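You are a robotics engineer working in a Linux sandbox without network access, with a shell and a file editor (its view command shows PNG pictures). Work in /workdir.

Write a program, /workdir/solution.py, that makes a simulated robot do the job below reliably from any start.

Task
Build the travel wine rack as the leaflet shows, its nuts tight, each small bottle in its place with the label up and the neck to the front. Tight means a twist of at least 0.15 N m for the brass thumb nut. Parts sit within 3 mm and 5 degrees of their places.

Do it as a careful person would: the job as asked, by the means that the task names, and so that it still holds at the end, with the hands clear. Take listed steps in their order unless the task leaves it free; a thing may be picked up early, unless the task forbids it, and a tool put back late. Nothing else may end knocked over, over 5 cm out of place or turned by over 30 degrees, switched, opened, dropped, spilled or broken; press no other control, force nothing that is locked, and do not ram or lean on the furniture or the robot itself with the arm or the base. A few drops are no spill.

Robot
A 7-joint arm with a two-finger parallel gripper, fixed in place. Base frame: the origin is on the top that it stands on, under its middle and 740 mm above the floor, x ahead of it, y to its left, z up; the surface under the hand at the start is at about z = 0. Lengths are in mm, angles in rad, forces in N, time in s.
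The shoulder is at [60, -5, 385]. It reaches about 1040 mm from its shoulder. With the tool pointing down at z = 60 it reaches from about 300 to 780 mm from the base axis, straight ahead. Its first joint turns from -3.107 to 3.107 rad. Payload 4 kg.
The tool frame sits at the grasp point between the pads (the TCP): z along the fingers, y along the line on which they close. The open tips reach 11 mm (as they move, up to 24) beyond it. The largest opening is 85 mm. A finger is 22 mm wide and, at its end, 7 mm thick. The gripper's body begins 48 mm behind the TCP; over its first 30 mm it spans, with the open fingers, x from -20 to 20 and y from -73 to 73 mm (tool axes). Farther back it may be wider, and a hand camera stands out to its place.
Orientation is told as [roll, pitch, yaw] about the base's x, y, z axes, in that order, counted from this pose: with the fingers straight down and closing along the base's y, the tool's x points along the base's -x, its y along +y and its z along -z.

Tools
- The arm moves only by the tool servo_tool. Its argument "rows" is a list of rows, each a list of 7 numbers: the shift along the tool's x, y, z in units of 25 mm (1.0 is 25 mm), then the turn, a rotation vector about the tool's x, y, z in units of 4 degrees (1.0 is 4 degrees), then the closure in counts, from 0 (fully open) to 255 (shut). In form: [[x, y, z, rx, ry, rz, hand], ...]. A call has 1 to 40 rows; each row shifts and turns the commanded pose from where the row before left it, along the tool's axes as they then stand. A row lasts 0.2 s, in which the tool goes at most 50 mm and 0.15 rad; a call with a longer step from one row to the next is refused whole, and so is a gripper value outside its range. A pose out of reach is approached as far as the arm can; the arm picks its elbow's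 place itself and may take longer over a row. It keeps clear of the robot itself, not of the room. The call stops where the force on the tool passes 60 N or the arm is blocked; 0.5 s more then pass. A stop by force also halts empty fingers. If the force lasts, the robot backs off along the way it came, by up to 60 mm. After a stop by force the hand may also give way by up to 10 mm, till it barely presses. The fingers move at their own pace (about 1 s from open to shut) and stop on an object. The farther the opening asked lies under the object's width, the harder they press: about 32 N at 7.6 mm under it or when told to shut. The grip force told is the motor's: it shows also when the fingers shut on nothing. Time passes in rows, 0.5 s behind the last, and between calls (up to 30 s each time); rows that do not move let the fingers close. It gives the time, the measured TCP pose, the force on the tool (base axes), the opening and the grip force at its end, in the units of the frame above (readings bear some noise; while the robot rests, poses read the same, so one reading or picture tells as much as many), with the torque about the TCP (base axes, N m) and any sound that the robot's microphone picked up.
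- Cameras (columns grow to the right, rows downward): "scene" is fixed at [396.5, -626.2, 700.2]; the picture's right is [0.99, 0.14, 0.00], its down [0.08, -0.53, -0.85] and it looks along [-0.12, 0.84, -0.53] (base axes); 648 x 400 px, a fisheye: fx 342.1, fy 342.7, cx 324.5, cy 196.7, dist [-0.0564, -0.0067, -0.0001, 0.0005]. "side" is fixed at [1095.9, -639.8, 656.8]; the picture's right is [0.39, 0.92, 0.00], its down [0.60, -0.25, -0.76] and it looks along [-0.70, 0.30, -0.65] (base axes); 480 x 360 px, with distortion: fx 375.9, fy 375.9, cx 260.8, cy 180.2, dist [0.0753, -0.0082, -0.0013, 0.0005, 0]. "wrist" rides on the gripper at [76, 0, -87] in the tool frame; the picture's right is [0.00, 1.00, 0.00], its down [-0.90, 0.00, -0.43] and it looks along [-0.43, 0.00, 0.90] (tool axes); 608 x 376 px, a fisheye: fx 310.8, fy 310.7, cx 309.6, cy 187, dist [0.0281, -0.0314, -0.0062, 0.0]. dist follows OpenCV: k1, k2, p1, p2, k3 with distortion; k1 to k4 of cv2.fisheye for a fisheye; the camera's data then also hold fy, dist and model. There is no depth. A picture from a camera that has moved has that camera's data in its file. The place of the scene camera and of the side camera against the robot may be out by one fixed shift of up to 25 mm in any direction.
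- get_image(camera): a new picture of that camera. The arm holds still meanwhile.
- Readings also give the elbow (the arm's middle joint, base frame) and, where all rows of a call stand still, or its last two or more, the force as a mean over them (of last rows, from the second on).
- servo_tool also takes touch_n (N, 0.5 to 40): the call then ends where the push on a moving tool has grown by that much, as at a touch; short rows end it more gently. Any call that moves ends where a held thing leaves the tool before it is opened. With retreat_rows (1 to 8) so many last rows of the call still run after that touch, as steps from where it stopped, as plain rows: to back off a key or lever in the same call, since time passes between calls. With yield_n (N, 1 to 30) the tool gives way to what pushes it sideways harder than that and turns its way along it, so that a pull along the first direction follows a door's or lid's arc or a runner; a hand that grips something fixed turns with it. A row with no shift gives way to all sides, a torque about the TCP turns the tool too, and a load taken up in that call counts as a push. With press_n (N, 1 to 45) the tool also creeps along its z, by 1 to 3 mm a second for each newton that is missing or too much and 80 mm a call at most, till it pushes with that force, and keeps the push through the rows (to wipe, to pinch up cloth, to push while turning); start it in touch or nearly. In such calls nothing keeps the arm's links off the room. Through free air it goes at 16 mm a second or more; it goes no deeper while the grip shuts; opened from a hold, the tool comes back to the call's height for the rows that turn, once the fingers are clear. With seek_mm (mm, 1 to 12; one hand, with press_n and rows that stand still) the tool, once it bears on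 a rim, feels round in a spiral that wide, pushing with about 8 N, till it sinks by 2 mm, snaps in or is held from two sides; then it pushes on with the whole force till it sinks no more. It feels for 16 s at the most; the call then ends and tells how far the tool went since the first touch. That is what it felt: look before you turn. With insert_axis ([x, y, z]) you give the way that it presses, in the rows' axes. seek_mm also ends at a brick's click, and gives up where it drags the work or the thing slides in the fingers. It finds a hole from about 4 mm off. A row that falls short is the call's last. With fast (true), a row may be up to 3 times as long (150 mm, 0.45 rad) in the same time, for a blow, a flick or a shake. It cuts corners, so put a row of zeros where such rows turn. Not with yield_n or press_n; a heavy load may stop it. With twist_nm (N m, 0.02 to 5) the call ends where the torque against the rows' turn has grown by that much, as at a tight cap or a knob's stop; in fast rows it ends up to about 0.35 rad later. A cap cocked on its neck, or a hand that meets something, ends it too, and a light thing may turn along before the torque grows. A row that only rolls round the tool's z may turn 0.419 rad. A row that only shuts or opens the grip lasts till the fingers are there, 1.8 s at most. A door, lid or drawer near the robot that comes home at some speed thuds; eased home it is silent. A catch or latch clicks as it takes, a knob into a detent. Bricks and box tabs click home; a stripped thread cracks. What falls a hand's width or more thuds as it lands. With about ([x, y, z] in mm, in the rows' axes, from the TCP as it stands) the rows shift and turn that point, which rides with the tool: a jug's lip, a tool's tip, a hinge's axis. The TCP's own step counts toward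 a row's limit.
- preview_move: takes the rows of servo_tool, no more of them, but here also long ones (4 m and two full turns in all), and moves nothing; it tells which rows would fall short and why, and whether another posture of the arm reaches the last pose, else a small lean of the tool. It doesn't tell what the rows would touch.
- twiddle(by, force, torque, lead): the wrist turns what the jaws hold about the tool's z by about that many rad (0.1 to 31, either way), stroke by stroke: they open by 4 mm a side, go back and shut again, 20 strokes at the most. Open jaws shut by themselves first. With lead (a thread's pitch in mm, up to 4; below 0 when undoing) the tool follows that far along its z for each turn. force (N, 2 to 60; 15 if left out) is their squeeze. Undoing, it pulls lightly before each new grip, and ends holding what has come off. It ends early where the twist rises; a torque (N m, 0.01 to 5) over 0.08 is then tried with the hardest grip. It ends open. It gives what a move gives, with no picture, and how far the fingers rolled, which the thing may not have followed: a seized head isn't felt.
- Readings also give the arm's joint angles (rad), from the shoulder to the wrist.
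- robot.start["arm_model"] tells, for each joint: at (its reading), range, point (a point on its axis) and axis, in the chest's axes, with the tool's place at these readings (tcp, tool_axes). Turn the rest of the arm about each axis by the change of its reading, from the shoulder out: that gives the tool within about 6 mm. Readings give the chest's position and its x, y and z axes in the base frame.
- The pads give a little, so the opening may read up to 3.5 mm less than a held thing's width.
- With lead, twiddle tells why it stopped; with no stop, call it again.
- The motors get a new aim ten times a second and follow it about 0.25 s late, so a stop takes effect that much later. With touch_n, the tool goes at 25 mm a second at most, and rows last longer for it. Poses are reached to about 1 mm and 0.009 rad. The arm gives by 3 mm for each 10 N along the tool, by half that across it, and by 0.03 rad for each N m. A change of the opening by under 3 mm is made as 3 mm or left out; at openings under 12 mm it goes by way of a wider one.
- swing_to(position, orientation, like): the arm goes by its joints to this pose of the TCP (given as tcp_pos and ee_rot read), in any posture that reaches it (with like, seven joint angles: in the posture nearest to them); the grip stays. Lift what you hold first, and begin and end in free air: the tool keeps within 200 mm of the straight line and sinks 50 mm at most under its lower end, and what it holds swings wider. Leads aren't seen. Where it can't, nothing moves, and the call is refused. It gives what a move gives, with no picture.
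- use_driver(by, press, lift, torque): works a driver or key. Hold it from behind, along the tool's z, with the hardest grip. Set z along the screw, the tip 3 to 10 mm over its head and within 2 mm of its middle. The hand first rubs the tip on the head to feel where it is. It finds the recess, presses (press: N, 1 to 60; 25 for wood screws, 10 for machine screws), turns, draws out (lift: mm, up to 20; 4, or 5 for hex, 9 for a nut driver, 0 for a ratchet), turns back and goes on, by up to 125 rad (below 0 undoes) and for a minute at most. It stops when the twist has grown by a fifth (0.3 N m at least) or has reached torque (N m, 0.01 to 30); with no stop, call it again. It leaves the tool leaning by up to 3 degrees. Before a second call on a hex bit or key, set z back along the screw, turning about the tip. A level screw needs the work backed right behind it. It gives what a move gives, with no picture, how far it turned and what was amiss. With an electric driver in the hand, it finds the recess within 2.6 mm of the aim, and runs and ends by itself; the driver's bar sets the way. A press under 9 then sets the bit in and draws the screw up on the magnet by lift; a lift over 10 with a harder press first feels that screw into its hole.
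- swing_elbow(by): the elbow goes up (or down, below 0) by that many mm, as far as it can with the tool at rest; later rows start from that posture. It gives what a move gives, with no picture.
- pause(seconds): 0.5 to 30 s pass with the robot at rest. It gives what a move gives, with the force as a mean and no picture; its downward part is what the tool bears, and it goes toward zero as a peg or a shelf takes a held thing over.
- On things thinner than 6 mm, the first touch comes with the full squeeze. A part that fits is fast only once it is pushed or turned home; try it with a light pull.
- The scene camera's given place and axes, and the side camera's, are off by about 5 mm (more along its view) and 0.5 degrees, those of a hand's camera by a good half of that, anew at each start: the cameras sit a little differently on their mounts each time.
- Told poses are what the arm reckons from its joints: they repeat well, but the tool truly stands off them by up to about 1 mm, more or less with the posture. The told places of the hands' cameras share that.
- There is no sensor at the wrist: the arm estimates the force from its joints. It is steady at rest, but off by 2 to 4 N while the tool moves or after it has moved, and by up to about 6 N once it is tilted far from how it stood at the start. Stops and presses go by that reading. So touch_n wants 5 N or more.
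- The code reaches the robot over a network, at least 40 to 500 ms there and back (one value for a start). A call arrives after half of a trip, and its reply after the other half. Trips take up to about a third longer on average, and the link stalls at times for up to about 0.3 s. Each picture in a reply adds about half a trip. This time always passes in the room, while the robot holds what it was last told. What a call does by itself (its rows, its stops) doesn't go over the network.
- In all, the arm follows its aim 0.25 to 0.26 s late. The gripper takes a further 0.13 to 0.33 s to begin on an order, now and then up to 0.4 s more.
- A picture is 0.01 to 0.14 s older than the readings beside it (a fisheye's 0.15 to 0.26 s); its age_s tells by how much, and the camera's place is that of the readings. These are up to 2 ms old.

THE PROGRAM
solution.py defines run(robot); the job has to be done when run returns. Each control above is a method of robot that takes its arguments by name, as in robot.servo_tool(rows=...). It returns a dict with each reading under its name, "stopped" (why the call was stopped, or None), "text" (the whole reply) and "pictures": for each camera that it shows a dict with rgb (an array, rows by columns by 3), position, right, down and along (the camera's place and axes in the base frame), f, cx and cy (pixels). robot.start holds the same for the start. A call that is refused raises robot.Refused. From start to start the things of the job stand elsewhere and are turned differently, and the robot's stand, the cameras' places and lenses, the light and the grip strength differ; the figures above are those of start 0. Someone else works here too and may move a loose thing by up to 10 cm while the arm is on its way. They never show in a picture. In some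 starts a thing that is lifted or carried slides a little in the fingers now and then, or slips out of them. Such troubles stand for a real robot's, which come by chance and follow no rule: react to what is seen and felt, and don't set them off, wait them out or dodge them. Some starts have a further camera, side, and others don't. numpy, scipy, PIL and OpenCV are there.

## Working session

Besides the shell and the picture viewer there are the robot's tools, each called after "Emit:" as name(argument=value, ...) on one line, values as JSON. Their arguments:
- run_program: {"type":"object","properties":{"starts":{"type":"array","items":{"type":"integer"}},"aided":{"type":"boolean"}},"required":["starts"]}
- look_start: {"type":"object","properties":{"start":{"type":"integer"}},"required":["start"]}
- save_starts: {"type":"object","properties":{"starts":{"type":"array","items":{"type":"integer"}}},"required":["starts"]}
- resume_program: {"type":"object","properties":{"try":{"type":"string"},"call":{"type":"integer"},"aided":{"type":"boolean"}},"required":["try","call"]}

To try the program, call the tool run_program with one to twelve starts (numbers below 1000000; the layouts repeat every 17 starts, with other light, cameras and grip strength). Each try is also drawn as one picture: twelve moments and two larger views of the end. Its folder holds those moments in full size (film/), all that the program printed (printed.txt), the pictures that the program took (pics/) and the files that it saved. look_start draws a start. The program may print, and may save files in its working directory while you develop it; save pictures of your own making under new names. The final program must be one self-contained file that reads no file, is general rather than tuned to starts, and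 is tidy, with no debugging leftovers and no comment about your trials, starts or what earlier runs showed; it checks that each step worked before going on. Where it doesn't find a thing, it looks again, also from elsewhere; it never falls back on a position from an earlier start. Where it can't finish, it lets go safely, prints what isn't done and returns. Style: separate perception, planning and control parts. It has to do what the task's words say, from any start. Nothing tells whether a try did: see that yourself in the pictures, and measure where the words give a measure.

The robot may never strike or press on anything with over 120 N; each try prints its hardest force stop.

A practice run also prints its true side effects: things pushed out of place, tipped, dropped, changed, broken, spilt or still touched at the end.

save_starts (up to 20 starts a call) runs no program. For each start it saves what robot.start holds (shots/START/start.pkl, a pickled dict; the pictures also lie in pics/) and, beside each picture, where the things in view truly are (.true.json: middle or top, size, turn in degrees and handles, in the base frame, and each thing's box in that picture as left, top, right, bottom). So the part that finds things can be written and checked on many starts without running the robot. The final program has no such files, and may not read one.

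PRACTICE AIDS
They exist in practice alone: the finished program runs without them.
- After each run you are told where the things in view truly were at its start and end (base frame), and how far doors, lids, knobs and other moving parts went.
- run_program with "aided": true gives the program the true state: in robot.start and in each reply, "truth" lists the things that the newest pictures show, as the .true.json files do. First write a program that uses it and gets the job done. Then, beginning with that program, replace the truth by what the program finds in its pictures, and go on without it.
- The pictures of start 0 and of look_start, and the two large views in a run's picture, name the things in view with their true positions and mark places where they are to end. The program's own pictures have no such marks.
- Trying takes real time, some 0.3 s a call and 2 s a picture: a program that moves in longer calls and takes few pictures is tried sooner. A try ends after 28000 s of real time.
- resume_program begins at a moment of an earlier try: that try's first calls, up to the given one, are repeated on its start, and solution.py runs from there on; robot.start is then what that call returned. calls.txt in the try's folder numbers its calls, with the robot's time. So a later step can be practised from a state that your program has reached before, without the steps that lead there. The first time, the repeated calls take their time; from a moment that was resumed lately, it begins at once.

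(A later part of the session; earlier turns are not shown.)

```bash
cd /workdir && cat src/g_scene.py src/m_plan.py
```

```text
# =============================================================================
# Perception: what is where
# =============================================================================
BASE_SLACK = np.array([3.0, 3.0, 0.5, 1e-3, 1e-3, 0.02])
MOUNT_SLACK = np.array([4.0, 4.0, 6.0, 0.008, 0.008, 0.008])
HOLD_SLACK = {RAILS: [2.0, 0.6, 1.0, 0.003, 0.02, 0.006], BOTTLES: [2.0, 0.5, 1.0, 0.0, 0.02, 0.006],
              SPACERS: [0.0, 0.5, 2.0, 0.004, 0.01, 0.0], NUTS: [0.0, 0.5, 2.0, 0.0, 0.0, 0.0],
              FALLEN[RAILS]: [2.0, 1.0, 1.0, 0.1, 0.02, 0.02], FALLEN[SPACERS]: [2.0, 1.0, 1.0, 0.0, 0.05, 0.05],
              FALLEN[NUTS]: [1.0, 1.0, 1.0, 0.0, 0.05, 0.1]}
FALL_SEARCH = {RAILS: [8, 5, 4, 0.15, 0, 0.03], SPACERS: [5, 4, 5, 0, 0.2, 0.12], NUTS: [5, 5, 3, 0, 0.2, 0.3]}
IN_SIGHT, FAINT = 0.5, 0.35
SURE = {BASE: 0.75, RAILS: 0.8, BOTTLES: 0.62, SPACERS: 0.72, NUTS: 0.72,
        FALLEN[RAILS]: 0.66, FALLEN[SPACERS]: 0.66, FALLEN[NUTS]: 0.74}
FALL_DOUBT = 0.06
STANDING = (BOTTLES, RAILS, SPACERS, NUTS)
KIT = [(BOTTLES, colour) for colour in LOWER_ROW + UPPER_ROW] + 4 * [(RAILS, None), (SPACERS, None), (NUTS, None)]


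class Scene:
    """What the robot believes to be on the bench and in its hand.  The beds are where
    bottles lay at first, the lanes where rails did, the snags where a grasp failed."""

    def __init__(self):
        self.base, self.parts, self.bench = None, [], None
        self.beds, self.lanes, self.pegs, self.snags = [], [], [], []
        self.held, self.hold = None, None

    def others(self, *but):
        return [part for part in self.parts + [self.base] if part is not None and part not in but]

    def loose(self, kind):
        return [part for part in self.parts if part.kind is kind and not part.fitted]

    def missing(self):
        wanted = list(KIT)
        for part in self.parts:
            wanted.remove((part.kind.upright, part.colour))
        return wanted

    def fit(self, part, views, slack, search=None):
        if self.held:
            self.held.pose = views[-1].tool @ self.hold
        return fit_outline(part.kind.outline, views, part.pose, slack, search, self.others(part))

    def move_base(self, pose):
        shift = pose @ self.base.pose.inverse
        for part in self.parts:
            if part.fitted:
                part.pose = shift @ part.pose
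        self.base.pose = pose

    def calibrate(self, views, pose):
        """Fits the base and the camera's mount together to views from all sides."""
        fit = fit_outline(base_edges, views, pose, [8, 8, 0.3, 0.001, 0.001, 0.05], mount_slack=MOUNT_SLACK)
        if fit.quality > SURE[BASE]:
            self.base = Part(BASE, fit.pose)
        return fit.quality > SURE[BASE]

    def find_base(self, views, centre):
        mount = views[0].mount
        for _, pose in Ground(views, centre, 600, 4.0).slabs(3):
            if self.calibrate(views, pose):
                return True
            for view in views:
                view.remount(mount)
        return False

    def find_base_again(self, views):
        before = self.base.pose
        guesses = [Pose.flat(*pose.p, before.yaw + wrap(pose.yaw - before.yaw, np.pi))
                   for _, pose in Ground(views, before.p, 130, 2.5).slabs(5)]
        for guess in [before] + [pose for pose in guesses if abs(wrap(pose.yaw - before.yaw)) < 1.0]:
            self.move_base(guess)
            fit = self.fit(self.base, views, BASE_SLACK, [10, 10, 0, 0, 0, 0.05])
            if fit.quality > SURE[BASE]:
                self.move_base(fit.pose)
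                return True
        self.move_base(before)
        return False

    def rod_offset(self, view, place):
        """How far the stub of the rod at a place is seen from where the base has it."""
        foot = self.base.pose @ Pose([place.p[0], place.p[1], 0])
        fit = fit_outline(stub_edges, [view], foot, [3, 3, 0, 0, 0, 0], [4, 4, 0, 0, 0, 0], [self.held])
        return foot.inverse(fit.pose.p) * (fit.quality > IN_SIGHT)

    def inspect(self, parts, views):
        """Checks fitted parts.  Those that sit awry count as loose, those not seen as missing."""
        for part in parts:
            slack = [3, 3, 1.5, 0.1 * (part.kind is BOTTLES), 0.003, 0.02 * (part.kind not in ROUND)]
            fit = self.fit(part, views, slack, [4, 4, 0, 0, 0, 0])
            error = np.abs(part.pose.step_to(fit.pose))
            if fit.quality < IN_SIGHT:
                self.parts.remove(part)
            elif part.kind is BOTTLES and (np.hypot(*error[:2]) > 2.3 or error[3:].max() > np.radians(4.5)):
                part.pose, part.fitted = Pose([*fit.pose.p[:2], part.pose.p[2]], fit.pose.R), False

    def find_parts(self, views, centre, half, kinds):
        """Adds those of the missing parts of these kinds that the views show round a place."""
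        ground = Ground(views, centre, half, max(2.0, half / 160))
        for kind, colour in dict.fromkeys(self.missing()):
            guesses = [Part(kind, pose, colour, views) for pose in ground.standing(kind, colour)] if kind in kinds else []
            if FALLEN.get(kind) in kinds:
                guesses += [Part(FALLEN[kind], pose, colour, views) for pose in ground.fallen(kind)]
            rated = [(self._try_guess(part), part) for part in guesses if not self._crowded(part)]
            for quality, part in sorted(rated, key=lambda pair: -pair[0]):
                if quality > SURE[part.kind] and (kind, colour) in self.missing() and not self._crowded(part):
                    self.parts.append(part)

    def _crowded(self, part):
        return any(part.overlaps(other) for other in self.others(self.held))

    def _try_guess(self, part):
        """Fits a part that may be there to its views, and tells how well that went."""
        kind = part.kind
        if part.fallen:
            search = np.array(FALL_SEARCH[kind.upright])
            fit = self.fit(part, part.views, 1.5 * search + [0, 0, 0, 0, 0.02, 0.05], search)
            part.pose = levelled(fit.pose) if kind.upright in ROUND else fit.pose
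            toppled = (part.pose @ kind.inside).R[2, 2] < 0.96 and part.pose(kind.corners)[:, 2].min() > -3
            return (fit.quality - FALL_DOUBT) * (fit.views > 1 and toppled)
        search = [6, 6, 0, 0, 0, 0] if kind in ROUND else [10, 6, 0, 0, 0, 0.08 if kind is BOTTLES else 0.04]
        fit = self.fit(part, part.views, [6, 6, 3, 1e-4, 1e-4, 0 if kind in ROUND else 0.06], search)
        part.pose = fit.pose
        part.pose.p[2] = kind.rest + (TRAY_Z if fit.pose.p[2] - kind.rest > TRAY_Z / 2 else 0.0)
        return fit.quality * (fit.views > 1 or kind not in ROUND)


def clutter(part):
    """Gives a function that rates a tool pose by the edges, such as a tray's rim,
    that lie where its fingertips would come down beside a nut."""
    tips = box(np.arange(-12, 13, 3), np.outer((-1, 1), NUT_R + np.arange(6, 19, 2)).ravel(), (0,))
    yaws = np.arange(12) * np.pi / 12
    found = [[1e-4] for _ in yaws]
    for view in part.views if part.kind is NUTS else ():
        slope = np.hypot(*np.gradient(np.log(view.channels[..., 0] + 12)))
        for yaw, values in zip(yaws, found):
            points = Pose.flat(*(part.pose.p + 4 * UP), yaw)(tips)
            pixels = view.project(points)
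            values.extend(view.sample(slope, pixels)[view.inside(view.free, pixels) & ~part.hides(view.camera.p, points)])
    levels = np.array([np.sqrt(np.mean(np.square(values))) for values in found])
    return lambda tool: 0.5 * np.interp(lean_and_yaw(tool)[1], yaws, levels / levels.min() - 1, period=np.pi)

# =============================================================================
# Planning: poses of the hand, reach and paths
# =============================================================================
SHOULDER = np.array([60.0, 0.0, 385.0])
WRIST_BACK = 309.5
UPPER_ARM, FOREARM = 420.8, 314.4
ARM_LONGEST, ARM_SHORTEST = 722.0, 253.0
CAMERA_AT = np.array([76.0, 0.0, -87.0])


def hand(point, yaw, pitch=0.0, roll=0.0):
    """The tool pointing down, then tipped.  Its camera looks along the yaw."""
    return Pose(point, Rotation.from_euler("yxz", [pitch, roll, yaw]).as_matrix() @ TOOL_DOWN)


def azimuth(point):
    return np.arctan2(point[1] - SHOULDER[1], point[0] - SHOULDER[0])


def lean_and_yaw(tool):
    """Splits a tool's orientation into a yaw and the lean that follows it."""
    axis = np.cross(UP, -tool.R[:, 2])
    size = np.linalg.norm(axis)
    lean = axis * np.arcsin(min(size, 1.0)) / max(size, 1e-9)
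    return lean, Pose(R=turn(-lean) @ tool.R @ TOOL_DOWN).yaw


def wrist_roll(tool):
    """About what the last joint reads at this pose, with the elbow upright."""
    return wrap(lean_and_yaw(tool)[1] - azimuth(tool([0, 0, -WRIST_BACK])) - np.pi)


def stretch(tool):
    return np.linalg.norm(tool([0, 0, -WRIST_BACK]) - SHOULDER)


def wrist_bend(tool):
    """How far the tool points under the line of the forearm, with the elbow upright."""
    wrist, length = tool([0, 0, -WRIST_BACK]), stretch(tool)
    corner = np.arccos(np.clip((length ** 2 + FOREARM ** 2 - UPPER_ARM ** 2) / (2 * length * FOREARM), -1, 1))
    rise = np.arcsin((wrist - SHOULDER)[2] / length) - corner
    outward, _, upward = tool.R[:, 2] @ turn([0, 0, azimuth(wrist)])
    return wrap(rise - np.arctan2(upward, outward))


def slant(tool):
    return np.arccos(np.clip(-tool.R[2, 2], -1, 1))


def elbow_swerve(elbow, tool):
    """How far the elbow stands beside the upright plane through shoulder and wrist."""
    bearing = azimuth(tool([0, 0, -WRIST_BACK]))
    return abs((elbow - SHOULDER) @ [-np.sin(bearing), np.cos(bearing), 0])


def path(start, goal, roll_now, step):
    """Poses from start to goal, swung round the arm's column and never through
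    the end stop of the last joint."""
    (lean0, yaw0), (lean1, yaw1) = lean_and_yaw(start), lean_and_yaw(goal)
    sweep = wrap(azimuth(goal.p) - azimuth(start.p))
    spin = wrap(yaw1 - yaw0)
    if abs(spin) + abs(sweep) > 0.3:
        spin += 2 * np.pi * np.round((wrist_roll(goal) - roll_now + sweep - spin) / (2 * np.pi))
    ends = [pose.p - SHOULDER for pose in (start, goal)]
    radii = [np.hypot(end[0], end[1]) for end in ends]
    length = np.linalg.norm([radii[1] - radii[0], sweep * max(radii), ends[1][2] - ends[0][2]])
    count = int(max(length / step, np.hypot(spin, np.linalg.norm(lean1 - lean0)) / 0.135)) + 1
    poses = []
    for share in np.arange(1, count + 1) / count:
        point = start.p + share * (goal.p - start.p)
        if abs(sweep) > 0.25:
            bearing = azimuth(start.p) + share * sweep
            point[:2] = SHOULDER[:2] + np.interp(share, (0, 1), radii) * np.array([np.cos(bearing), np.sin(bearing)])
        poses.append(Pose(point, turn(lean0 + share * (lean1 - lean0)) @ turn([0, 0, yaw0 + share * spin]) @ TOOL_DOWN))
    return poses
```

```bash
cd /workdir && cat src/n_grasp.py src/p_arm.py
```

```text
# =============================================================================
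# Planning: grasps and places
# =============================================================================
CRUISE_Z = 245.0
TIP_GAP = 2.5
ROLL_LIMIT = 2.8
LEAST_CLEARANCE, NEIGHBOURLY = 1.5, 40.0
MILD, STEEP = 0.47, 1.07
END_GAP, END_HOLD = 11.0, 9.0
HAND_CORNERS = np.vstack(body_hulls() + finger_hulls(40)[1::2])
STROKE_STEP, LEAST_STROKE, MOST_STROKE = 0.14, 14, 20


class Grasp:
    """A pose of the tool in a part's frame, the part's width there, and the
    opening to come and go with."""

    def __init__(self, tool, width, spare, cost=0.0):
        self.tool, self.width, self.opening, self.cost = tool, width, round(width + spare), abs(cost)

    def tips(self, tool):
        """Where the open fingertips are with the tool at this pose."""
        return tool(box((0,), (-self.opening / 2 - 4, self.opening / 2 + 4), (tip_reach(self.opening),)))


def tipped(point, height, pitch, roll=0.0):
    """The hand this far over a point, then tipped about it, facing either way."""
    pivot = Pose(point, Rotation.from_euler("yx", [pitch, roll]).as_matrix())
    return [pivot @ hand(height * UP, yaw) for yaw in (0, np.pi)]


def rail_grasps(width, floor, places):
    for along, pitch in product(places, np.radians(range(-36, 37, 3))):
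        for tool in tipped([along, 0, floor + TIP_GAP + 11 * abs(np.sin(pitch))], tip_reach(width), pitch):
            yield Grasp(tool, width, 10, abs(pitch) + abs(along) / 200)


def bottle_grasps(width):
    for pitch, roll in product(np.radians(range(-24, 25, 6)), np.radians(range(-30, 31, 3))):
        most = (BOTTLE_R - TIP_GAP - 35 * abs(np.sin(roll)) - 11 * abs(np.sin(pitch))) / np.cos(roll)
        for depth in {min(most, 15), min(most, 8)} if most > 3.5 else ():
            for tool in tipped([BOTTLE_BALANCE, 0, 0], tip_reach(width) - depth, pitch, roll):
                yield Grasp(tool, width, 6, np.hypot(0.6 * pitch, roll) + (15 - depth) / 50)


def round_grasps(width, height, depth):
    """From above, with the tips this deep under the point at height(pitch)."""
    for pitch in np.radians(range(-24, 25, 4)):
        yield Grasp(tipped([0, 0, height(pitch)], tip_reach(width) - depth, pitch)[0], width, 10, pitch)


def side_grasps(radius, length):
    """For a round part on its side: across it, with any slant from square to it to along it, and by its ends."""
    for pitch in np.radians(range(-60, 91, 5)):
        least, best = 11 * np.cos(pitch) + 1.5 - length / 2, 12 * np.sin(pitch)
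        low = 11 * abs(np.sin(pitch)) + 1.5 - radius
        for along in {max(least, best + shift) for shift in ((-14, 0, 11, 18) if length > 30 else (-length,))}:
            for tool in tipped([along, 0, low], tip_reach(2 * radius), pitch):
                yield Grasp(tool, 2 * radius, 8, (along - best) / 300)
        for aside in (-5, 0, 5) if abs(pitch) < MILD else ():
            for tool in tipped([aside, 0, low], tip_reach(length), pitch):
                yield Grasp(Pose.flat(0, 0, 0, np.pi / 2) @ tool, length, 8, 0.1 + abs(aside) / 300)


def end_grasps():
    """For a rail with no room beside it: the fingers come down beyond its end, over
    the height of a tray's rim, and then slide in along it."""
    for pitch, end in product(np.radians(range(0, 37, 3)), (-1, 1)):
        point = [end * (RAIL[0] / 2 + END_GAP + 11 * np.cos(pitch)), 0, RIM_Z - TRAY_Z + TIP_GAP + 11 * np.sin(pitch)]
        for tool in tipped(point, tip_reach(RAIL[1]), end * pitch):
            if tool.R[2, 0] > -0.3:
                yield Grasp(tool, RAIL[1], 10, pitch / 4)


@lru_cache(None)
def grasps(kind):
    """The ways to hold a kind of part, the plainest first."""
    ways = {RAILS: rail_grasps(RAIL[1], 0, (0, -34, 34)),
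            BOTTLES: bottle_grasps(2 * BOTTLE_R),
            SPACERS: round_grasps(2 * SPACER_R, lambda pitch: SPACER_H - 12.4, 12),
            NUTS: round_grasps(2 * NUT_R, lambda pitch: TIP_GAP + 11 * abs(np.sin(pitch)) + 5, 5),
            FALLEN[RAILS]: rail_grasps(RAIL[2], -RAIL[1] / 2, (-34, 34)),
            FALLEN[SPACERS]: side_grasps(SPACER_R, SPACER_H),
            FALLEN[NUTS]: side_grasps(NUT_R, NUT_H)}[kind]
    camera_high = [grasp for grasp in ways if grasp.tool.R[2, 0] > -0.3 or kind.upright is not kind]
    return sorted(camera_high, key=lambda grasp: grasp.cost)


def alike(kind, pose):
    """The poses in which a part would look just as it does in this one."""
    count = {RAILS: 2, FALLEN[SPACERS]: 2, SPACERS: 24, NUTS: 24}.get(kind, 1)
    return [pose @ Pose.flat(0, 0, 0, 2 * np.pi * i / count) for i in range(count)]


def reachable(tool, spare_roll=0.0):
    return ARM_SHORTEST <= stretch(tool) <= ARM_LONGEST and abs(wrist_roll(tool)) < ROLL_LIMIT - spare_roll


def bench_outline(parts):
    """The lines round the arm's column and these parts.  Beyond them, walls may stand."""
    return ConvexHull(np.vstack([SHOULDER] + [part.pose(part.kind.corners) for part in parts])[:, :2]).equations


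def beyond(bench, points):
    return (np.atleast_2d(points)[:, :2] @ bench[:, :2].T + bench[:, 2]).max()


def allowed(tool, bench):
    """Whether the arm gets to this pose without leaning its wrist out into the room."""
    wrist = stand_off(tool)([0, 0, -WRIST_BACK])
    return beyond(bench, wrist) < max(55 - 120 * slant(tool) ** 2, beyond(bench, tool.p) + 10 - 80 * (slant(tool) > MILD)) and reachable(tool)


def strain(tool, steepest):
    """How awkward a slanting hand is, down at the bench."""
    tilt = slant(tool)
    if tilt > steepest or tool(HAND_CORNERS)[:, 2].min() < RIM_Z + 6:
        return np.inf
    if tilt > MILD:
        for pose in (tool, stand_off(tool), Pose([*stand_off(tool).p[:2], CRUISE_Z], tool.R)):
            if not (reachable(pose, tilt) and 0.5 < wrist_bend(pose) < 1.9):
                return np.inf
    return tilt ** 2


def within_reach(tool):
    """This pose, moved towards or away from the column till the arm gets there."""
    bearing = azimuth(tool.p)
    inward = -2 * np.array([np.cos(bearing), np.sin(bearing), 0])
    for _ in range(200):
        if ARM_SHORTEST <= stretch(tool) <= ARM_LONGEST:
            break
        tool = tool.shifted(inward if stretch(tool) > ARM_LONGEST else -inward)
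    return tool


def backed(tool, by):
    return tool.nudged([0, 0, -by, 0, 0, 0])


def stand_off(tool):
    """The pose from which the hand comes in to this one."""
    return backed(tool, 130 if slant(tool) < 0.65 else 60)


def aloft(tool, height):
    return within_reach(Pose([tool.p[0], tool.p[1], height], tool.R))


class Obstacles:
    """The surfaces of some parts, as far as a hand at one of these places could meet them."""

    def __init__(self, parts, places, spread=1.3):
        points = np.vstack([part.pose(part.kind.skin) for part in parts])
        owners = np.repeat(np.arange(len(parts)), [len(part.kind.skin) for part in parts])
        near = np.any([np.linalg.norm((points - place)[:, :2], axis=1) < 100 + spread * (points[:, 2] - place[2])
                       for place in np.unique([place.p for place in places], axis=0)], 0)
        self.points, self.owners, self.count = points[near], owners[near], len(parts)

    def gaps(self, tool, opening):
        """How near the hand comes to each part, up to 10 mm."""
        local = tool.inverse(self.points)
        close = (local[:, 2] < -68) | ((np.abs(local[:, 0]) < 30) & (local[:, 2] < 35))
        gaps = np.full(self.count, 10.0)
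        np.minimum.at(gaps, self.owners[close], np.min([solid.distance(local[close]) for solid in hand_solids(opening)], 0))
        return gaps


def easiest(poses, grasp, obstacles, bench, dislike=lambda tool: 0.0):
    """Of these poses of a part, the one where this grasp is least awkward."""
    best, least = None, np.inf
    for pose in sorted(poses, key=lambda pose: abs(wrist_roll(pose @ grasp.tool))):
        tool = pose @ grasp.tool
        cost = dislike(tool) + 0.02 * (wrist_roll(tool) / ROLL_LIMIT) ** 4
        if cost < least and allowed(tool, bench):
            cost += 0.2 * max(0, 0.6 - min(wrist_bend(tool), wrist_bend(aloft(tool, CRUISE_Z))))
            clearance = min(obstacles.gaps(backed(tool, by), grasp.opening).min()
                            for by in ((0, 50, 100) if slant(tool) > 0.7 else (0,)))
            cost += 0.004 * (10 - clearance) if clearance > LEAST_CLEARANCE else np.inf
            if cost < least:
                best, least = pose, cost
    return best, least


def plan_stroke(point):
    """The most upright grasp that can turn a nut at this point, and the yaws of one clockwise stroke."""
    for grasp in grasps(NUTS):
        groups = groupby(np.arange(4 * np.pi, 0, -STROKE_STEP), lambda yaw: reachable(Pose.flat(*point, yaw) @ grasp.tool))
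        yaws = max((list(group) for usable, group in groups if usable), key=len, default=[])
        if len(yaws) >= LEAST_STROKE:
            return grasp, yaws[max(0, len(yaws) - MOST_STROKE) // 2:][:MOST_STROKE]
    raise Trouble("a nut is out of reach")


def turning_left(nut, spare_turns):
    """The most that a nut may need to be turned."""
    return 2 * np.pi * (max(nut.pose.p[2] - NUT_Z, 0) / THREAD_PITCH + spare_turns)


class Move:
    """A part, the way round that it is to be thought of, a grasp and a goal."""

    def __init__(self, part, start, grasp, goal, cost):
        self.part, self.start, self.grasp, self.goal, self.cost = part, start, grasp, goal, cost


def cheapest(moves):
    return min(filter(None, moves), key=lambda move: move.cost, default=None)


def plan_between(scene, part, starts, ends, ways, steepest=STEEP):
    """The least awkward of these grasps to take a part at one of the starts and to leave it at one of the ends."""
    here, there = (Obstacles(scene.others(part) + scene.pegs, places, 3.0) if part.fallen else
                   Obstacles(scene.others(part), places) for places in (starts, ends))
    cluttered = clutter(part)
    best, least = None, np.inf
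    for grasp in ways:
        def at_start(tool):
            snags = sum(np.linalg.norm(grasp.tips(tool) - snag, axis=1).min() < 10 for snag in scene.snags)
            return 0.15 * snags + (strain(tool, steepest) if part.fallen else cluttered(tool))

        if grasp.cost > least:
            break
        start, taking = easiest(starts, grasp, here, scene.bench, at_start)
        if grasp.cost + taking < least:
            end, leaving = easiest(ends, grasp, there, scene.bench, lambda tool: strain(tool, STEEP) if part.fallen else 0)
            if grasp.cost + taking + leaving < least:
                least = grasp.cost + taking + leaving
                best = Move(part, start, grasp, end, least)
    return best


def plan_move(scene, part, goal):
    starts = alike(part.kind, part.pose) if part.kind in ROUND else [part.pose]
    return plan_between(scene, part, starts, alike(part.kind, goal), grasps(part.kind))


def has_room(scene, part, pose, margin):
    points = pose(part.kind.skin)
    return all(other.clearance(points) > margin for other in scene.others(part))


def plan_shove(scene, goal):
    """A way to slide a rail sideways, so that the fingers find room beside it."""
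    def shoves(by):
        for rail, side in product(scene.loose(RAILS), (-1, 1)):
            aside = rail.pose @ Pose([0, side * by, 0])
            if has_room(scene, rail, aside, 3) and plan_between(scene, rail, [aside], alike(RAILS, goal), grasps(RAILS)):
                move = plan_between(scene, rail, [rail.pose], [aside], end_grasps())
                if move:
                    move.cost += 0.1 * max(0, beyond(scene.bench, aside(RAILS.corners)))
                    yield move
    return cheapest(move for by in (18, 26, 36) for move in shoves(by))


def free_spots(scene, part):
    """The places, in a bed or a lane, where there is room for a part to stand."""
    kind = part.kind.upright
    spots = scene.beds if kind is BOTTLES else [
        lane @ Pose([x, 0, 0]) for lane in scene.lanes for x in ((0,) if kind is RAILS else (-90, -30, 30, 90))]
    return [spot for spot in spots if has_room(scene, part, spot @ part.kind.inside.inverse, 12)]


def plan_clearing(scene, part):
    """A move that takes a loose neighbour out of a part's way."""
    points = part.pose(part.kind.skin)
    near = [other for other in scene.others(part, scene.base) if not (other.fitted or other.fallen)]
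    for other in sorted(near, key=lambda other: other.clearance(points, NEIGHBOURLY)):
        if other.clearance(points, NEIGHBOURLY) < NEIGHBOURLY:
            move = cheapest(plan_move(scene, other, spot) for spot in free_spots(scene, other)
                            if Part(other.kind, spot).clearance(points, 2 * NEIGHBOURLY) > 1.5 * NEIGHBOURLY)
            if move:
                return move
    return None


def plan_rescue(scene, part):
    """The next move towards standing a fallen part up in a lane.  Unless a hand that
    is nearly upright can do that, the part is first laid flat in a lane."""
    kind, upright = part.kind, part.kind.upright
    spots = [pose for spot in free_spots(scene, part) if plan_between(scene, part, *[alike(upright, spot)] * 2, grasps(upright))
             for pose in alike(upright, spot)]
    starts, ends = alike(kind, part.pose), [spot @ kind.inside.inverse for spot in spots]
    berths = [pose for pose in (spot.shifted(kind.rest * UP) for spot in spots)
              if has_room(scene, part, pose, 8) and beyond(scene.bench, pose(kind.corners)) < 6]
    if not berths:
        return None
    berthed = any(np.linalg.norm(pose.p - part.pose.p) < 8 for pose in berths)
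    move = plan_between(scene, part, starts, ends, grasps(kind), STEEP if berthed else MILD)
    raising = not move and plan_between(scene, part, berths, ends, grasps(kind))
    if raising:
        for steepest, goals in product((MILD, STEEP), [alike(kind, raising.start)] + [berths] * (not berthed)):
            move = move or plan_between(scene, part, starts, goals, grasps(kind), steepest)
    return move


def plan_bottles(scene, goals):
    """The first move of the cheapest way to bring bottles to their goals, given by
    colour.  On the way, any loose bottle may be parked in an empty bed."""
    bottles = scene.loose(BOTTLES)
    still = scene.others(*bottles)
    beds = scene.beds + [bed @ Pose.flat(-6, 0, 0, np.pi) for bed in scene.beds]
    slots = [bottle.pose for bottle in bottles] + beds + list(goals.values())
    ghosts = [Part(BOTTLES, slot) for slot in slots]
    bits = 1 << np.arange(len(slots))
    parking = [i for i in range(len(bottles), len(bottles) + len(beds)) if not any(map(ghosts[i].overlaps, still))]
    homes = [slots.index(goals[bottle.colour]) if bottle.colour in goals else None for bottle in bottles]
    sharing = [bits @ [ghost.overlaps(other) for other in ghosts] for ghost in ghosts]
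    costs = np.array([grasp.cost for grasp in grasps(BOTTLES)])

    @lru_cache(None)
    def ways(slot):
        """For each grasp at a slot: whether it can be used, and the slots that it needs empty."""
        obstacles = Obstacles(ghosts + still, [slots[slot]])
        usable, needs = np.zeros(len(costs), bool), np.zeros(len(costs), int)
        for i, grasp in enumerate(grasps(BOTTLES)):
            tool = slots[slot] @ grasp.tool
            if allowed(tool, scene.bench):
                tight = obstacles.gaps(tool, grasp.opening) <= LEAST_CLEARANCE
                usable[i], needs[i] = not tight[len(slots):].any(), bits @ tight[:len(slots)] & ~sharing[slot]
        return usable, needs

    def pending(state):
        return sum(home not in (None, slot) for slot, home in zip(state, homes))

    queue, seen = [(0.0, 0.0, tuple(range(len(bottles))), ())], set()
    while queue and len(seen) < 5000:
        _, cost, state, first = heappop(queue)
        if not pending(state):
            return plan_move(scene, bottles[first[0]], slots[first[1]])
        if state in seen:
            continue
        seen.add(state)
        for i, (slot, home) in enumerate(zip(state, homes)):
            taken = bits[list(state)].sum() - bits[slot]
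            for to in [] if slot == home else parking + [home] * (home is not None):
                if not sharing[to] & (taken | bits[slot] * (to != home)):
                    (here, needs_here), (there, needs_there) = ways(slot), ways(to)
                    total = cost + 1 + costs[here & there & ((needs_here | needs_there) & taken == 0)].min(initial=np.inf)
                    if total < np.inf:
                        after = state[:i] + (to,) + state[i + 1:]
                        heappush(queue, (total + pending(after), total, after, first or (i, to)))
    return None


def rail_places(z):
    return {"back": Pose.flat(0, ROD_Y, z), "front": Pose.flat(0, -ROD_Y, z)}


def rod_places(z):
    return {number: Pose(foot + z * UP) for number, foot in enumerate(ROD_FEET)}


def bottle_places(row, rail_z):
    return {colour: Pose.flat(CRADLE_PITCH * (i - 1), BOTTLE_Y, rail_z + BOTTLE_OVER_RAIL, -np.pi / 2)
            for i, colour in enumerate(row)}


def round_of_looks(place, height, rolls=(-2.35, -0.8, 0.8, 2.35)):
    """Upright poses over a place that differ by a roll of the last joint."""
    over = within_reach(hand([place[0], place[1], height], 0)).p
    return [hand(over, azimuth(over) + np.pi + roll) for roll in rolls]


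def viewpoint(eye, target):
    """An upright pose with the camera at the eye, looking at the target as nearly as it can."""
    wanted = np.arctan2(target[1] - eye[1], target[0] - eye[0])
    for swerve in sorted(np.arange(-1.2, 1.3, 0.1), key=abs):
        tool = hand([0, 0, 0], wanted + swerve)
        tool = within_reach(tool.shifted(eye - tool(CAMERA_AT)))
        if abs(wrist_roll(tool)) < ROLL_LIMIT:
            break
    return tool


def clusters(parts, radius=200.0):
    """The middles of the groups in which these parts lie."""
    points, middles = np.array([part.pose.p for part in parts]).reshape(-1, 3), []
    while len(points):
        near = np.linalg.norm(points - points[0], axis=1) < radius
        near |= np.linalg.norm(points - points[near].mean(0), axis=1) < radius
        middles.append(points[near].mean(0))
        points = points[~near]
    return middles

# =============================================================================
# Control: the arm
# =============================================================================
OPEN, SHUT = 85.0, 0.0


class Arm:
    """Moves the hand, and keeps track of the pose that the robot was last told."""

    def __init__(self, robot):
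        self.robot = robot
        self.closure = 0
        self.dither = np.random.default_rng(0)
        self._note(robot.start)
        self.aim = self.tool
        self.mount = self.tool.inverse @ told_camera(robot.start["pictures"]["wrist"])

    def _note(self, reply):
        self.reply = reply
        self.tool = Pose(reply["tcp_pos"], Rotation.from_euler("xyz", reply["ee_rot"]).as_matrix() @ TOOL_DOWN)
        self.opening = reply["gripper_width"]
        self.force = np.array(reply["contact_force"], float)
        self.torque = np.array(reply["wrist_torque"], float)
        self.joints = reply["joint angles"]
        return reply

    def _use(self, tool, **arguments):
        try:
            return self._note(getattr(self.robot, tool)(**arguments))
        except self.robot.Refused as refusal:
            self.aim = self.tool
            raise Mishap(f"a call was refused: {refusal}") from None

    def call(self, tool, **arguments):
        """Uses a tool that leaves the hand wherever it sees fit."""
        reply = self._use(tool, **arguments)
        self.aim = self.tool
        return reply

    def seek(self):
        """Presses lightly downwards and feels round for a hole."""
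        rows = [[0, 0, 0, 0, 0, 0, self.closure]] * 5
        self.call("servo_tool", rows=rows, press_n=8, seek_mm=4, insert_axis=(-UP @ self.aim.R).tolist())

    def _rows(self, poses):
        rows = []
        for pose in poses:
            step = self.aim.step_to(pose)
            rows.append([*(step[:3] / 25).tolist(), *(step[3:] / np.radians(4)).tolist(), self.closure])
            self.aim = pose
        return rows

    def follow(self, poses, **how):
        """Runs through the poses, one a row; tells why it stopped, if it did."""
        step = self.aim.step_to(poses[0])
        count = int(max(np.linalg.norm(step[:3]) / 49, np.linalg.norm(step[3:]) / 0.148)) + 1
        poses = [self.aim.nudged(step * i / count) for i in range(1, count)] + poses
        rows = self._rows(poses)
        for first in range(0, len(rows), 40):
            stopped = self._use("servo_tool", rows=rows[first:first + 40], **how)["stopped"]
            if not stopped and np.linalg.norm(self.tool.p - poses[first:first + 40][-1].p) > 30:
                stopped = "the arm fell short"
            if stopped:
                self.aim = self.tool
                return stopped
        return None

    def error(self):
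        """Where the tool is against its aim, in the base's axes."""
        return np.append(self.tool.p - self.aim.p, Rotation.from_matrix(self.tool.R @ self.aim.R.T).as_rotvec())

    def _adopt(self, error):
        self.aim = Pose(self.aim.p + error[:3], turn(error[3:]) @ self.aim.R)

    def move(self, goal, step=45.0, rest=0, **how):
        return self.follow(path(self.aim, goal, self.joints[6], step) + [goal] * rest, **how)

    def straighten(self):
        """Raises an elbow that has swung out.  In free air, also turns back a wrist that has flipped over."""
        tool = self.tool
        if abs(wrap(self.joints[6] - wrist_roll(tool))) > 2.2 and tool.p[2] > CRUISE_Z - 5 and wrist_bend(tool) > 0:
            like = [azimuth(tool([0, 0, -WRIST_BACK])), self.joints[1], 0, self.joints[3], 0, wrist_bend(tool), wrist_roll(tool)]
            with suppress(Mishap):
                self.call("swing_to", position=self.reply["tcp_pos"], orientation=self.reply["ee_rot"], like=like)
        if elbow_swerve(self.reply["elbow"], tool) > 50:
            self.call("swing_elbow", by=300)

    def travel(self, *goals, rest=0):
        """A long move, with at most one long roll in it.  Rolling swings the elbow
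        out, so the move is made in legs, and the arm is straightened between them."""
        self.straighten()
        poses = [pose for start, goal in zip((self.aim,) + goals, goals) for pose in path(start, goal, self.joints[6], 45.0)]
        while True:
            leg = list(takewhile(lambda pose: abs(wrap(wrist_roll(pose) - wrist_roll(poses[0]))) < 1.9, poses))
            poses = poses[len(leg):]
            stopped = self.follow(leg + leg[-1:] * (0 if poses else rest))
            if stopped or not poses:
                return stopped
            self.straighten()

    def land(self, goal, within=0.25, yaw_within=0.0015, tries=14):
        """Comes to rest on a pose more finely than the motors' least step, by
        leaving it along the axes that are still out and coming back."""
        limits = np.array([within, within, 1.0, 0.005, 0.005, yaw_within])
        least = np.array([0.55, 0.55, 1.0, 0.005, 0.005, 0.005])
        self.move(goal, rest=4)
        for attempt in range(tries):
            error = self.error()
            out = np.abs(error) > limits * (1 + max(0, attempt - 6) / 8)
            if not out.any():
                break
            self._adopt(error * np.where(np.abs(error) > least, 0.7, 0.2) * out)
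            away = out * self.dither.uniform(2, 4, 6) * self.dither.choice([-1, 1], 6)
            detour = Pose(goal.p + [away[0], away[1], abs(away[2])], turn(0.007 * away[3:]) @ goal.R)
            self.follow([detour] * 2 + [goal] * 5)
        return attempt

    def set_opening(self, width):
        self.closure = 255 if width <= 0 else int(np.clip(round((85.3 - width) / 0.335), 0, 255))

    def grip(self, width):
        self.set_opening(width)
        self.follow([self.aim])

    def look(self):
        picture = self.robot.get_image(camera="wrist")["pictures"]["wrist"]
        return View(picture, self.tool, self.opening, self.mount)
```

```bash
cd /workdir && cat src/q_survey.py src/r_handle.py
```

```text
# =============================================================================
# Control: moving about and looking round
# =============================================================================
HIGH_Z, NEAR_Z, CLOSE_Z, LOW_Z = 330.0, 255.0, 182.0, 115.0
AHEAD = np.array([450.0, 0.0, 0.0])


def unhindered(stopped):
    if stopped:
        raise Mishap(stopped)


class Surveyor:
    """Takes the hand about in free air and fills the scene from what it sees."""

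    def __init__(self, arm, scene):
        self.arm, self.scene = arm, scene
        self.given_up = 0

    def go(self, goal, **how):
        unhindered(self.arm.move(goal, **how))

    def cruise(self, goal):
        """Goes up, across, and down to a pose, and rests there."""
        height = max(CRUISE_Z, goal.p[2], self.arm.aim.p[2])
        unhindered(self.arm.travel(aloft(self.arm.aim, height), aloft(goal, height)))
        unhindered(self.arm.travel(goal, rest=6))

    def look_from(self, goal):
        self.go(goal, rest=6)
        return self.arm.look()

    def look_round(self, place, height, rolls=(-2.35, -0.8, 0.8, 2.35)):
        poses = round_of_looks(place, height, rolls)[::-1 if wrist_roll(self.arm.aim) > 0 else 1]
        self.cruise(poses[0])
        views = [self.arm.look()]
        for pose in poses[1:]:
            unhindered(self.arm.travel(pose, rest=6))
            views.append(self.arm.look())
        return views

    def find_base(self):
        """Finds the base, learns on it how the camera sits, and finds its front."""
        arm, scene = self.arm, self.scene
        here = arm.tool.p
        for place in (here, (here + AHEAD) / 2, AHEAD, AHEAD + [0, -np.sign(here[1]) * 250, 0]):
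            views = self.look_round(place, max(here[2], HIGH_Z))
            if scene.find_base(views, place):
                break
        else:
            raise Trouble("the base was not found")
        arm.mount = views[0].mount
        for _ in range(3):
            overview = self.look_round(scene.base.pose.p, HIGH_Z)
            if not scene.find_base(overview, scene.base.pose.p):
                continue
            views = self.look_round(scene.base.pose.p, CLOSE_Z, (-2.4, -1.2, 0.0, 1.2, 2.4))
            for x in (-90, 90):
                unhindered(arm.travel(*round_of_looks(scene.base.pose([x, 0, 0]), CLOSE_Z, (x / 60,)), rest=6))
                views.append(arm.look())
            if scene.calibrate(views, scene.base.pose) and scene.calibrate(views, scene.base.pose):
                arm.mount = views[0].mount
                for view in overview:
                    view.remount(arm.mount)
                self.find_front()
                return overview
        raise Trouble("the base was not seen clearly")

    def find_front(self):
        scene = self.scene
        for x, y in ((0, 178), (50, 190), (-50, 165)):
            evidence = []
            for side in (-1, 1):
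                self.cruise(viewpoint(scene.base.pose([x, side * y, 300]), scene.base.pose([x, 0, 0])))
                view = self.arm.look()
                self.sight_base(view)
                evidence.append(np.nan_to_num(strip_evidence(view, scene.base.pose)))
            if max(evidence) > max(0.13, 2 * min(evidence)):
                scene.base.pose = scene.base.pose @ Pose.flat(0, 0, 0, np.pi * np.argmax(evidence))
                return
        raise Trouble("the brass strip was not found")

    def sight_base(self, view):
        """Refits the base to a view; if it is not there, looks round for it."""
        scene = self.scene
        fit = scene.fit(scene.base, [view], BASE_SLACK, [4, 4, 0, 0, 0, 0.015])
        if fit.quality > IN_SIGHT:
            scene.move_base(fit.pose)
            return True
        for height in (HIGH_Z, NEAR_Z):
            if scene.find_base_again(self.look_round(scene.base.pose.p, height)):
                return False
        raise Trouble("the base was lost from sight")

    def find_kit(self, overview):
        scene = self.scene
        scene.find_parts(overview, scene.base.pose.p, 540, (BOTTLES, RAILS))
        places, scene.parts = clusters(scene.parts), []
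        self.search(places, STANDING)
        scene.beds, scene.lanes = ([part.pose for part in scene.loose(kind)] for kind in (BOTTLES, RAILS))
        scene.pegs = [Part(PEGS, spacer.pose) for spacer in scene.loose(SPACERS)]
        scene.bench = bench_outline(scene.others())

    def inspect(self, parts):
        """Looks round the rack to see whether these fitted parts are in their places."""
        for height in (HIGH_Z - 30, HIGH_Z + 20):
            views = self.look_round(self.scene.base.pose.p, height)
            if self.scene.find_base_again(views):
                return self.scene.inspect(parts, views)
        raise Trouble("the base was lost from sight")

    def review(self, places):
        """Forgets the loose parts round these places, and finds them anew."""
        scene = self.scene
        stale = [part for part in scene.parts
                 if not part.fitted and any(np.linalg.norm((part.pose.p - place)[:2]) < 170 for place in places)]
        scene.parts = [part for part in scene.parts if part not in stale]
        self.search(places + clusters(stale), (*STANDING, *FALLEN.values()))

    def search(self, places, kinds):
        """Looks round at these places, and then elsewhere for what has newly gone missing."""
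        scene = self.scene
        for place in places:
            if scene.missing():
                self.find_parts(self.look_round(place, NEAR_Z), place, 240, kinds)
        known = sorted(scene.others(), key=lambda part: np.linalg.norm(part.pose.p - places[0]) if places else 0)
        for place in clusters(known, 110):
            if len(scene.missing()) > self.given_up:
                self.find_parts(self.look_round(place, HIGH_Z - 30, (-2.7, -1.6, -0.5, 0.5, 1.6, 2.7)), place, 320, kinds)
        self.given_up = len(scene.missing())

    def find_parts(self, views, place, half, kinds):
        """Adds what the views show.  What seems to have fallen has to bear a closer look."""
        scene = self.scene
        scene.find_parts(views, place, half, kinds)
        for part in [part for part in scene.parts if part.fallen and part.views is views and part.kind.upright in ROUND]:
            scene.parts.remove(part)
            under = within_reach(hand([*part.pose.p[:2], LOW_Z], 0)).p * [1, 1, 0]
            height = LOW_Z if scene.base.clearance(under[None], 100) >= 100 else CLOSE_Z + 10
            scene.find_parts(self.look_round(part.pose.p, height), part.pose.p, 40, (part.kind.upright, part.kind))


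# =============================================================================
# Control: taking, threading, laying down and screwing
# =============================================================================
TWIST, RIDE = 0.15, 0.4
RAIL_TRIES = [(0, 0, 0), (0, 0, 0), (0, 0.7, 0), (0, -0.7, 0), (0, 0, 0.006), (0, 0, -0.006), (1.5, 0, 0), (-1.5, 0, 0),
              (0, 1.4, 0), (0, -1.4, 0)]
ROUND_TRIES = [(0, 0, 0), (2, 0, 0), (-2, 0, 0), (0, 0, 0), (0, 2, 0), (0, -2, 0)]


class Handler(Surveyor):
    """Moves one part at a time, watching and feeling how it goes."""

    def __init__(self, arm, scene):
        super().__init__(arm, scene)
        self.move = self.seen_hold = None

    def holding(self):
        return self.scene.held is not None and abs(self.arm.opening - self.move.grasp.width) < 3.6

    def feel(self, goal, step, touch_n):
        """Moves gently; tells whether something was touched."""
        stopped = self.arm.move(goal, step=step, touch_n=touch_n)
        if stopped and "force" not in stopped:
            raise Mishap(stopped)
        return bool(stopped)

    def sight(self, part, view, within):
        """Refits a part to a view; a loose one that is not there is forgotten."""
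        swing = part.kind.swing
        fit = self.scene.fit(part, [view], [4, 4, 0.7, 1e-4, 1e-4, 4 * swing], [within, within, 0, 0, 0, within * swing / 2])
        if fit.quality < IN_SIGHT:
            if not part.fitted:
                self.scene.parts.remove(part)
            raise Mishap(f"the {part} is not where it was")
        part.pose = fit.pose

    def reach(self, part, grasp):
        """Brings the open fingers down on either side of a part; they may stop a little short."""
        arm, short = self.arm, 0.0

        def tool():
            return (part.pose @ grasp.tool).shifted(short * UP)
        self.sight(part, arm.look(), 7)
        self.sight(part, self.look_from(backed(tool(), 45)), 3)
        if self.feel(tool(), 5, 7):
            short = max(arm.tool.p[2] - tool().p[2], 0) + 1
            if short > 7 or part.kind is BOTTLES:
                self.scene.snags.extend(grasp.tips(tool().shifted(-short * UP)))
                raise Mishap(f"the fingers met something beside the {part}")
        for _ in range(3):
            arm.land(tool(), 0.3, 0.003, 5)
            self.sight(part, arm.look(), 2)
            if np.abs(arm.tool.step_to(tool())[:2]).max() < 1.3:
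                break

    def approach(self, move):
        self.move, move.part.pose = move, move.start
        self.arm.set_opening(move.grasp.opening)
        self.cruise(within_reach(stand_off(move.start @ move.grasp.tool)))
        self.reach(move.part, move.grasp)
        move.start = move.part.pose

    def clasp(self, part):
        arm, scene = self.arm, self.scene
        scene.held, scene.hold, self.seen_hold = part, arm.tool.inverse @ part.pose, None
        arm.grip(SHUT)
        if not self.holding():
            scene.snags.extend(self.move.grasp.tips(arm.tool))
            raise Mishap(f"the fingers did not close on the {part}")

    def take(self, move):
        self.approach(move)
        self.clasp(move.part)
        self.sight_hold(self.look_from(self.arm.aim.shifted(40 * UP)))

    def sight_hold(self, view):
        """Refits the held part in the hand."""
        scene, part = self.scene, self.scene.held
        long = part.kind.upright not in ROUND
        for search in ([3 * long, 1, 6, 0, 0.05 * long, 0], [12 * long, 1, 10, 0, 0.15 * long, 0]):
            fit = scene.fit(part, [view], HOLD_SLACK[part.kind], search)
            if fit.quality > IN_SIGHT:
                break
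        if not self.holding() or fit.quality < (IN_SIGHT if long else FAINT):
            raise Mishap(f"the {part} has slipped")
        seen = view.tool.inverse @ fit.pose
        if long:
            scene.hold = seen
        elif self.seen_hold is None:
            self.seen_hold = seen
        elif np.linalg.norm(seen.p - self.seen_hold.p) > 1.5:
            scene.hold, self.seen_hold = seen @ self.seen_hold.inverse @ scene.hold, seen

    def carrying(self, place, z):
        """The tool pose that has the held part at this height over a place on the rack."""
        return self.scene.base.pose @ Pose([place.p[0], place.p[1], z], place.R) @ self.scene.hold.inverse

    def held_z(self):
        return self.arm.tool(self.scene.hold.p)[2]

    def rail_depth(self):
        """How far both of the held rail's holes are seen to be down their rods."""
        self.sight_hold(self.look_from(self.arm.aim))
        return ROD_TOP - (self.arm.tool @ self.scene.hold)(box((-ROD_X, ROD_X), (0,), (0,)))[:, 2].max()

    def hover(self, place, z):
        """Brings the held part over a place on the rack, and looks at both."""
        for _ in range(3):
            if np.linalg.norm((self.carrying(place, z).p - self.arm.aim.p)[:2]) > 10:
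                self.cruise(self.carrying(place, z))
            else:
                self.go(self.carrying(place, z), step=12, rest=6)
            view = self.arm.look()
            self.sight_hold(view)
            if self.sight_base(view):
                return view
        raise Mishap("the base is not seen clearly from over it")

    def find_rods(self, place):
        """Gets the held part's holes over the rods' tips; gives the place where it did."""
        arm, scene, kind = self.arm, self.scene, self.scene.held.kind
        enough = 1.1 if kind is NUTS else 4.5
        for attempt, (x, y, yaw) in enumerate(RAIL_TRIES if kind is RAILS else ROUND_TRIES):
            view = self.hover(place, ROD_TOP + 28)
            aim = place.shifted(0.7 * scene.rod_offset(view, place)) if kind is NUTS else place
            aim = aim @ Pose.flat(x, y, 0, yaw)
            self.go(self.carrying(aim, ROD_TOP + 12))
            if not self.feel(self.carrying(aim, ROD_TOP + 4), 4, 7):
                arm.land(self.carrying(aim, ROD_TOP + 4), tries=6)
                self.feel(self.carrying(aim, ROD_TOP - 8), 3, 6)
            depth = ROD_TOP - self.held_z()
            if kind is RAILS and depth > 4:
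                depth = self.rail_depth()
            if -4 < depth < enough and (kind is SPACERS or kind is NUTS and attempt >= 3):
                arm.seek()
                aim = Pose(scene.base.pose.inverse(arm.tool(scene.hold.p)), place.R)
                depth = ROD_TOP - self.held_z()
            if enough < depth < (4.5 if kind is NUTS else 20) and np.linalg.norm((aim.p - place.p)[:2]) < 5:
                return aim
        raise Mishap(f"the {kind.name} does not go onto the rods")

    def thread(self, place):
        """Slides the held rail or spacer down the rods to its place."""
        for _ in range(3):
            aim = self.find_rods(place)
            for push in (14, 18, 22):
                if not self.feel(self.carrying(aim, place.p[2] + 5), 5, push):
                    self.feel(self.carrying(aim, place.p[2] - 4), 2, 6)
                if self.held_z() < place.p[2] + 12:
                    return self.let_go(self.scene.base.pose @ place, True)
                if self.scene.held.kind is RAILS and ROD_TOP - self.held_z() - self.rail_depth() > 3.5:
                    break
                self.arm.land(self.carrying(aim, self.held_z() + 2), tries=6)
            self.go(self.carrying(aim, ROD_TOP + 28), step=8)
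        raise Mishap(f"the {self.scene.held} sticks on the rods")

    def lay_down(self, goal, fitted):
        """Sets the held part down from just above its goal."""
        def tool(over):
            return goal.shifted(over * UP) @ self.scene.hold.inverse
        if self.feel(tool(9), 5, 9):
            raise Mishap(f"the {self.scene.held} met something on its way down")
        self.sight_hold(self.look_from(tool(9)))
        self.arm.land(tool(4), 0.3, 0.003, 5)
        self.feel(tool(-4), 1, 5)
        self.let_go(goal, fitted)

    def cradle(self, place):
        self.hover(place, max(place.p[2] + 60, ROD_TOP + BOTTLE_R + 10))
        self.lay_down(self.scene.base.pose @ place, True)

    def adjust(self, move):
        """Lifts a bottle that lies a little off its place, and shifts it by that much."""
        correction = move.goal @ move.start.inverse
        self.take(move)
        self.lay_down(correction @ move.start, True)
        move.part.pose = move.goal

    def park(self, goal):
        self.cruise(goal.shifted(60 * UP) @ self.scene.hold.inverse)
        self.sight_hold(self.arm.look())
        self.lay_down(goal, False)

    def shove(self, move):
        """Slides the fingers onto a rail's end, past that of its neighbour, and draws it aside."""
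        arm, aside = self.arm, move.goal.p - move.start.p
        self.approach(move)
        self.feel(arm.aim.shifted(-np.sign(move.grasp.tool.p[0]) * (END_GAP + END_HOLD) * move.start.R[:, 0]), 3, 7)
        self.clasp(move.part)
        self.feel(arm.aim.shifted(aside), 4, 9)
        self.let_go(arm.tool @ self.scene.hold, False)
        arm.set_opening(OPEN)
        self.review([move.start.p])

    def relocate(self, move):
        """Takes a loose part to another place on the bench, where a fallen one may come to stand."""
        part = move.part
        self.take(move)
        self.park(move.goal)
        if part.fallen and (part.pose @ part.kind.inside).R[2, 2] > 0.99:
            part.kind, part.pose, part.views = part.kind.upright, part.pose @ part.kind.inside, ()
            part.slack = part.kind is NUTS

    def let_go(self, pose, fitted):
        part = self.scene.held
        self.arm.grip(self.move.grasp.opening)
        part.pose, part.fitted, self.scene.held = pose, fitted, None
        self.go(backed(self.arm.aim, 30), step=10)

    def perch(self, place):
        """Leaves the held nut on the tip of its rod."""
        self.find_rods(place)
        self.let_go(self.scene.base.pose @ Pose([*place.p[:2], self.held_z()], place.R), True)

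    def sight_nut(self, nut, views, slack):
        fit = self.scene.fit(nut, views, [*slack, 0, 0, 0], [*(1.5 * np.array(slack)), 0, 0, 0])
        if fit.quality < IN_SIGHT:
            raise Mishap("a nut is not seen on its rod")
        nut.pose = fit.pose

    def twiddle_down(self, nut, grasp):
        """Lets the wrist run a nut down till its twist rises, or it has had its turns."""
        arm, left = self.arm, turning_left(nut, 1.5)
        while left > 0.5:
            reply = arm.call("twiddle", by=min(31, left), force=15, torque=TWIST, lead=THREAD_PITCH)
            if reply["stopped"] and "rose" not in reply["stopped"]:
                raise Mishap(reply["stopped"])
            left = 0 if reply["stopped"] else left - max(reply["fingers rolled"], 0.5)
            nut.pose.p[2] = max(NUT_Z, nut.pose.p[2] - THREAD_PITCH * reply["fingers rolled"] / (2 * np.pi))
            arm.land(hand(nut.pose(grasp.tool.p), lean_and_yaw(arm.tool)[1]), 0.5, 0.02, 4)

    def stroke(self, nut, grasp, yaws):
        """Turns a nut on with the hardest grip, and goes back open.  Tells whether
        it stood fast, which shows in that its corners force the jaws apart."""
        arm = self.arm
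        heights = np.maximum(nut.pose.p[2] - THREAD_PITCH * (yaws[0] - np.array(yaws)) / (2 * np.pi), NUT_Z)
        arm.land(Pose.flat(*nut.pose.p, yaws[0]) @ grasp.tool, 0.5, 0.02, 4)
        arm.grip(SHUT)
        if abs(arm.opening - grasp.width) > 3.6:
            raise Mishap("the fingers did not close on the nut")
        narrowest = arm.opening
        for end in range(2, len(yaws), 2):
            unhindered(arm.follow([Pose.flat(*nut.pose.p[:2], heights[i], yaws[i]) @ grasp.tool for i in (end - 1, end)]))
            narrowest = min(narrowest, arm.opening)
            fast = arm.opening > narrowest + RIDE
            if fast:
                break
        arm.grip(grasp.opening)
        nut.pose.p[2] = heights[end]
        views = [self.look_from(arm.aim)]
        unhindered(arm.follow([Pose.flat(*nut.pose.p, yaw) @ grasp.tool for yaw in yaws[end::-1] + 4 * yaws[:1]]))
        self.sight_nut(nut, views + [arm.look()], (0.7, 0.7, 0.2))
        return fast

    def stroke_down(self, nut, grasp, yaws):
        """Turns a nut on, stroke by stroke; tells whether it stood fast twice running."""
        fast = 0
        for _ in range(int(turning_left(nut, 3) / (yaws[0] - yaws[-2])) + 2):
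            fast = fast + 1 if self.stroke(nut, grasp, yaws) else 0
            if fast == 2:
                return True
        return False

    def tighten(self, nut):
        """Runs a perched nut down its rod till it is tight."""
        arm, scene = self.arm, self.scene
        grasp, yaws = plan_stroke(nut.pose.p)
        upright = grasp.cost == 0
        nut.pose = Pose.flat(*nut.pose.p, yaws[-1] if upright else yaws[0])
        self.move = Move(nut, nut.pose, grasp, nut.pose, 0)
        arm.set_opening(grasp.opening)
        self.cruise(within_reach(backed(Pose.flat(*nut.pose.p, yaws[-1] if upright else np.mean(yaws)) @ grasp.tool, 85)))
        self.reach(nut, grasp)
        if upright:
            self.twiddle_down(nut, grasp)
        tight = self.stroke_down(nut, grasp, yaws[len(yaws) // 2:] if upright else yaws)
        nut.pose.p[2] = max(nut.pose.p[2], NUT_Z)
        self.sight_nut(nut, [self.look_from(arm.aim)], (0.3, 0.3, 3))
        if not tight or nut.pose.p[2] > NUT_Z + 3:
            raise Mishap("a nut does not get tight")
        nut.pose = min((scene.base.pose @ place for place in rod_places(NUT_Z).values()),
                       key=lambda pose: np.linalg.norm(pose.p - nut.pose.p))
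        nut.slack = False
        self.go(backed(arm.aim, 30), step=10)

    def put_back(self):
        """Sets the held part down by touch where it was taken."""
        arm, scene, start = self.arm, self.scene, self.move.start
        self.cruise(start.shifted(60 * UP) @ scene.hold.inverse)
        with suppress(Mishap):
            self.sight_hold(arm.look())
        self.feel(start.shifted(-4 * UP) @ scene.hold.inverse, 2, 6)
        self.let_go(start, False)

    def free(self):
        """Empties the hand and backs it off, whatever it was doing."""
        arm, scene = self.arm, self.scene
        if self.holding():
            return self.put_back()
        if scene.held:
            scene.parts.remove(scene.held)
            scene.held = None
        if self.move and arm.aim.p[2] < CRUISE_Z - 30:
            arm.grip(self.move.grasp.opening)
            self.go(within_reach(backed(arm.aim, 40)), step=10)

    def retire(self):
        """Leaves the hand open, empty and clear of everything."""
        with suppress(Trouble):
            self.free()
        if self.holding():
            with suppress(Trouble):
                self.feel(Pose([*self.arm.aim.p[:2], 20], self.arm.aim.R), 3, 6)
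            self.arm.grip(self.move.grasp.opening)
        self.arm.move(aloft(self.arm.aim, max(HIGH_Z - 30, self.arm.aim.p[2])), step=20)
```

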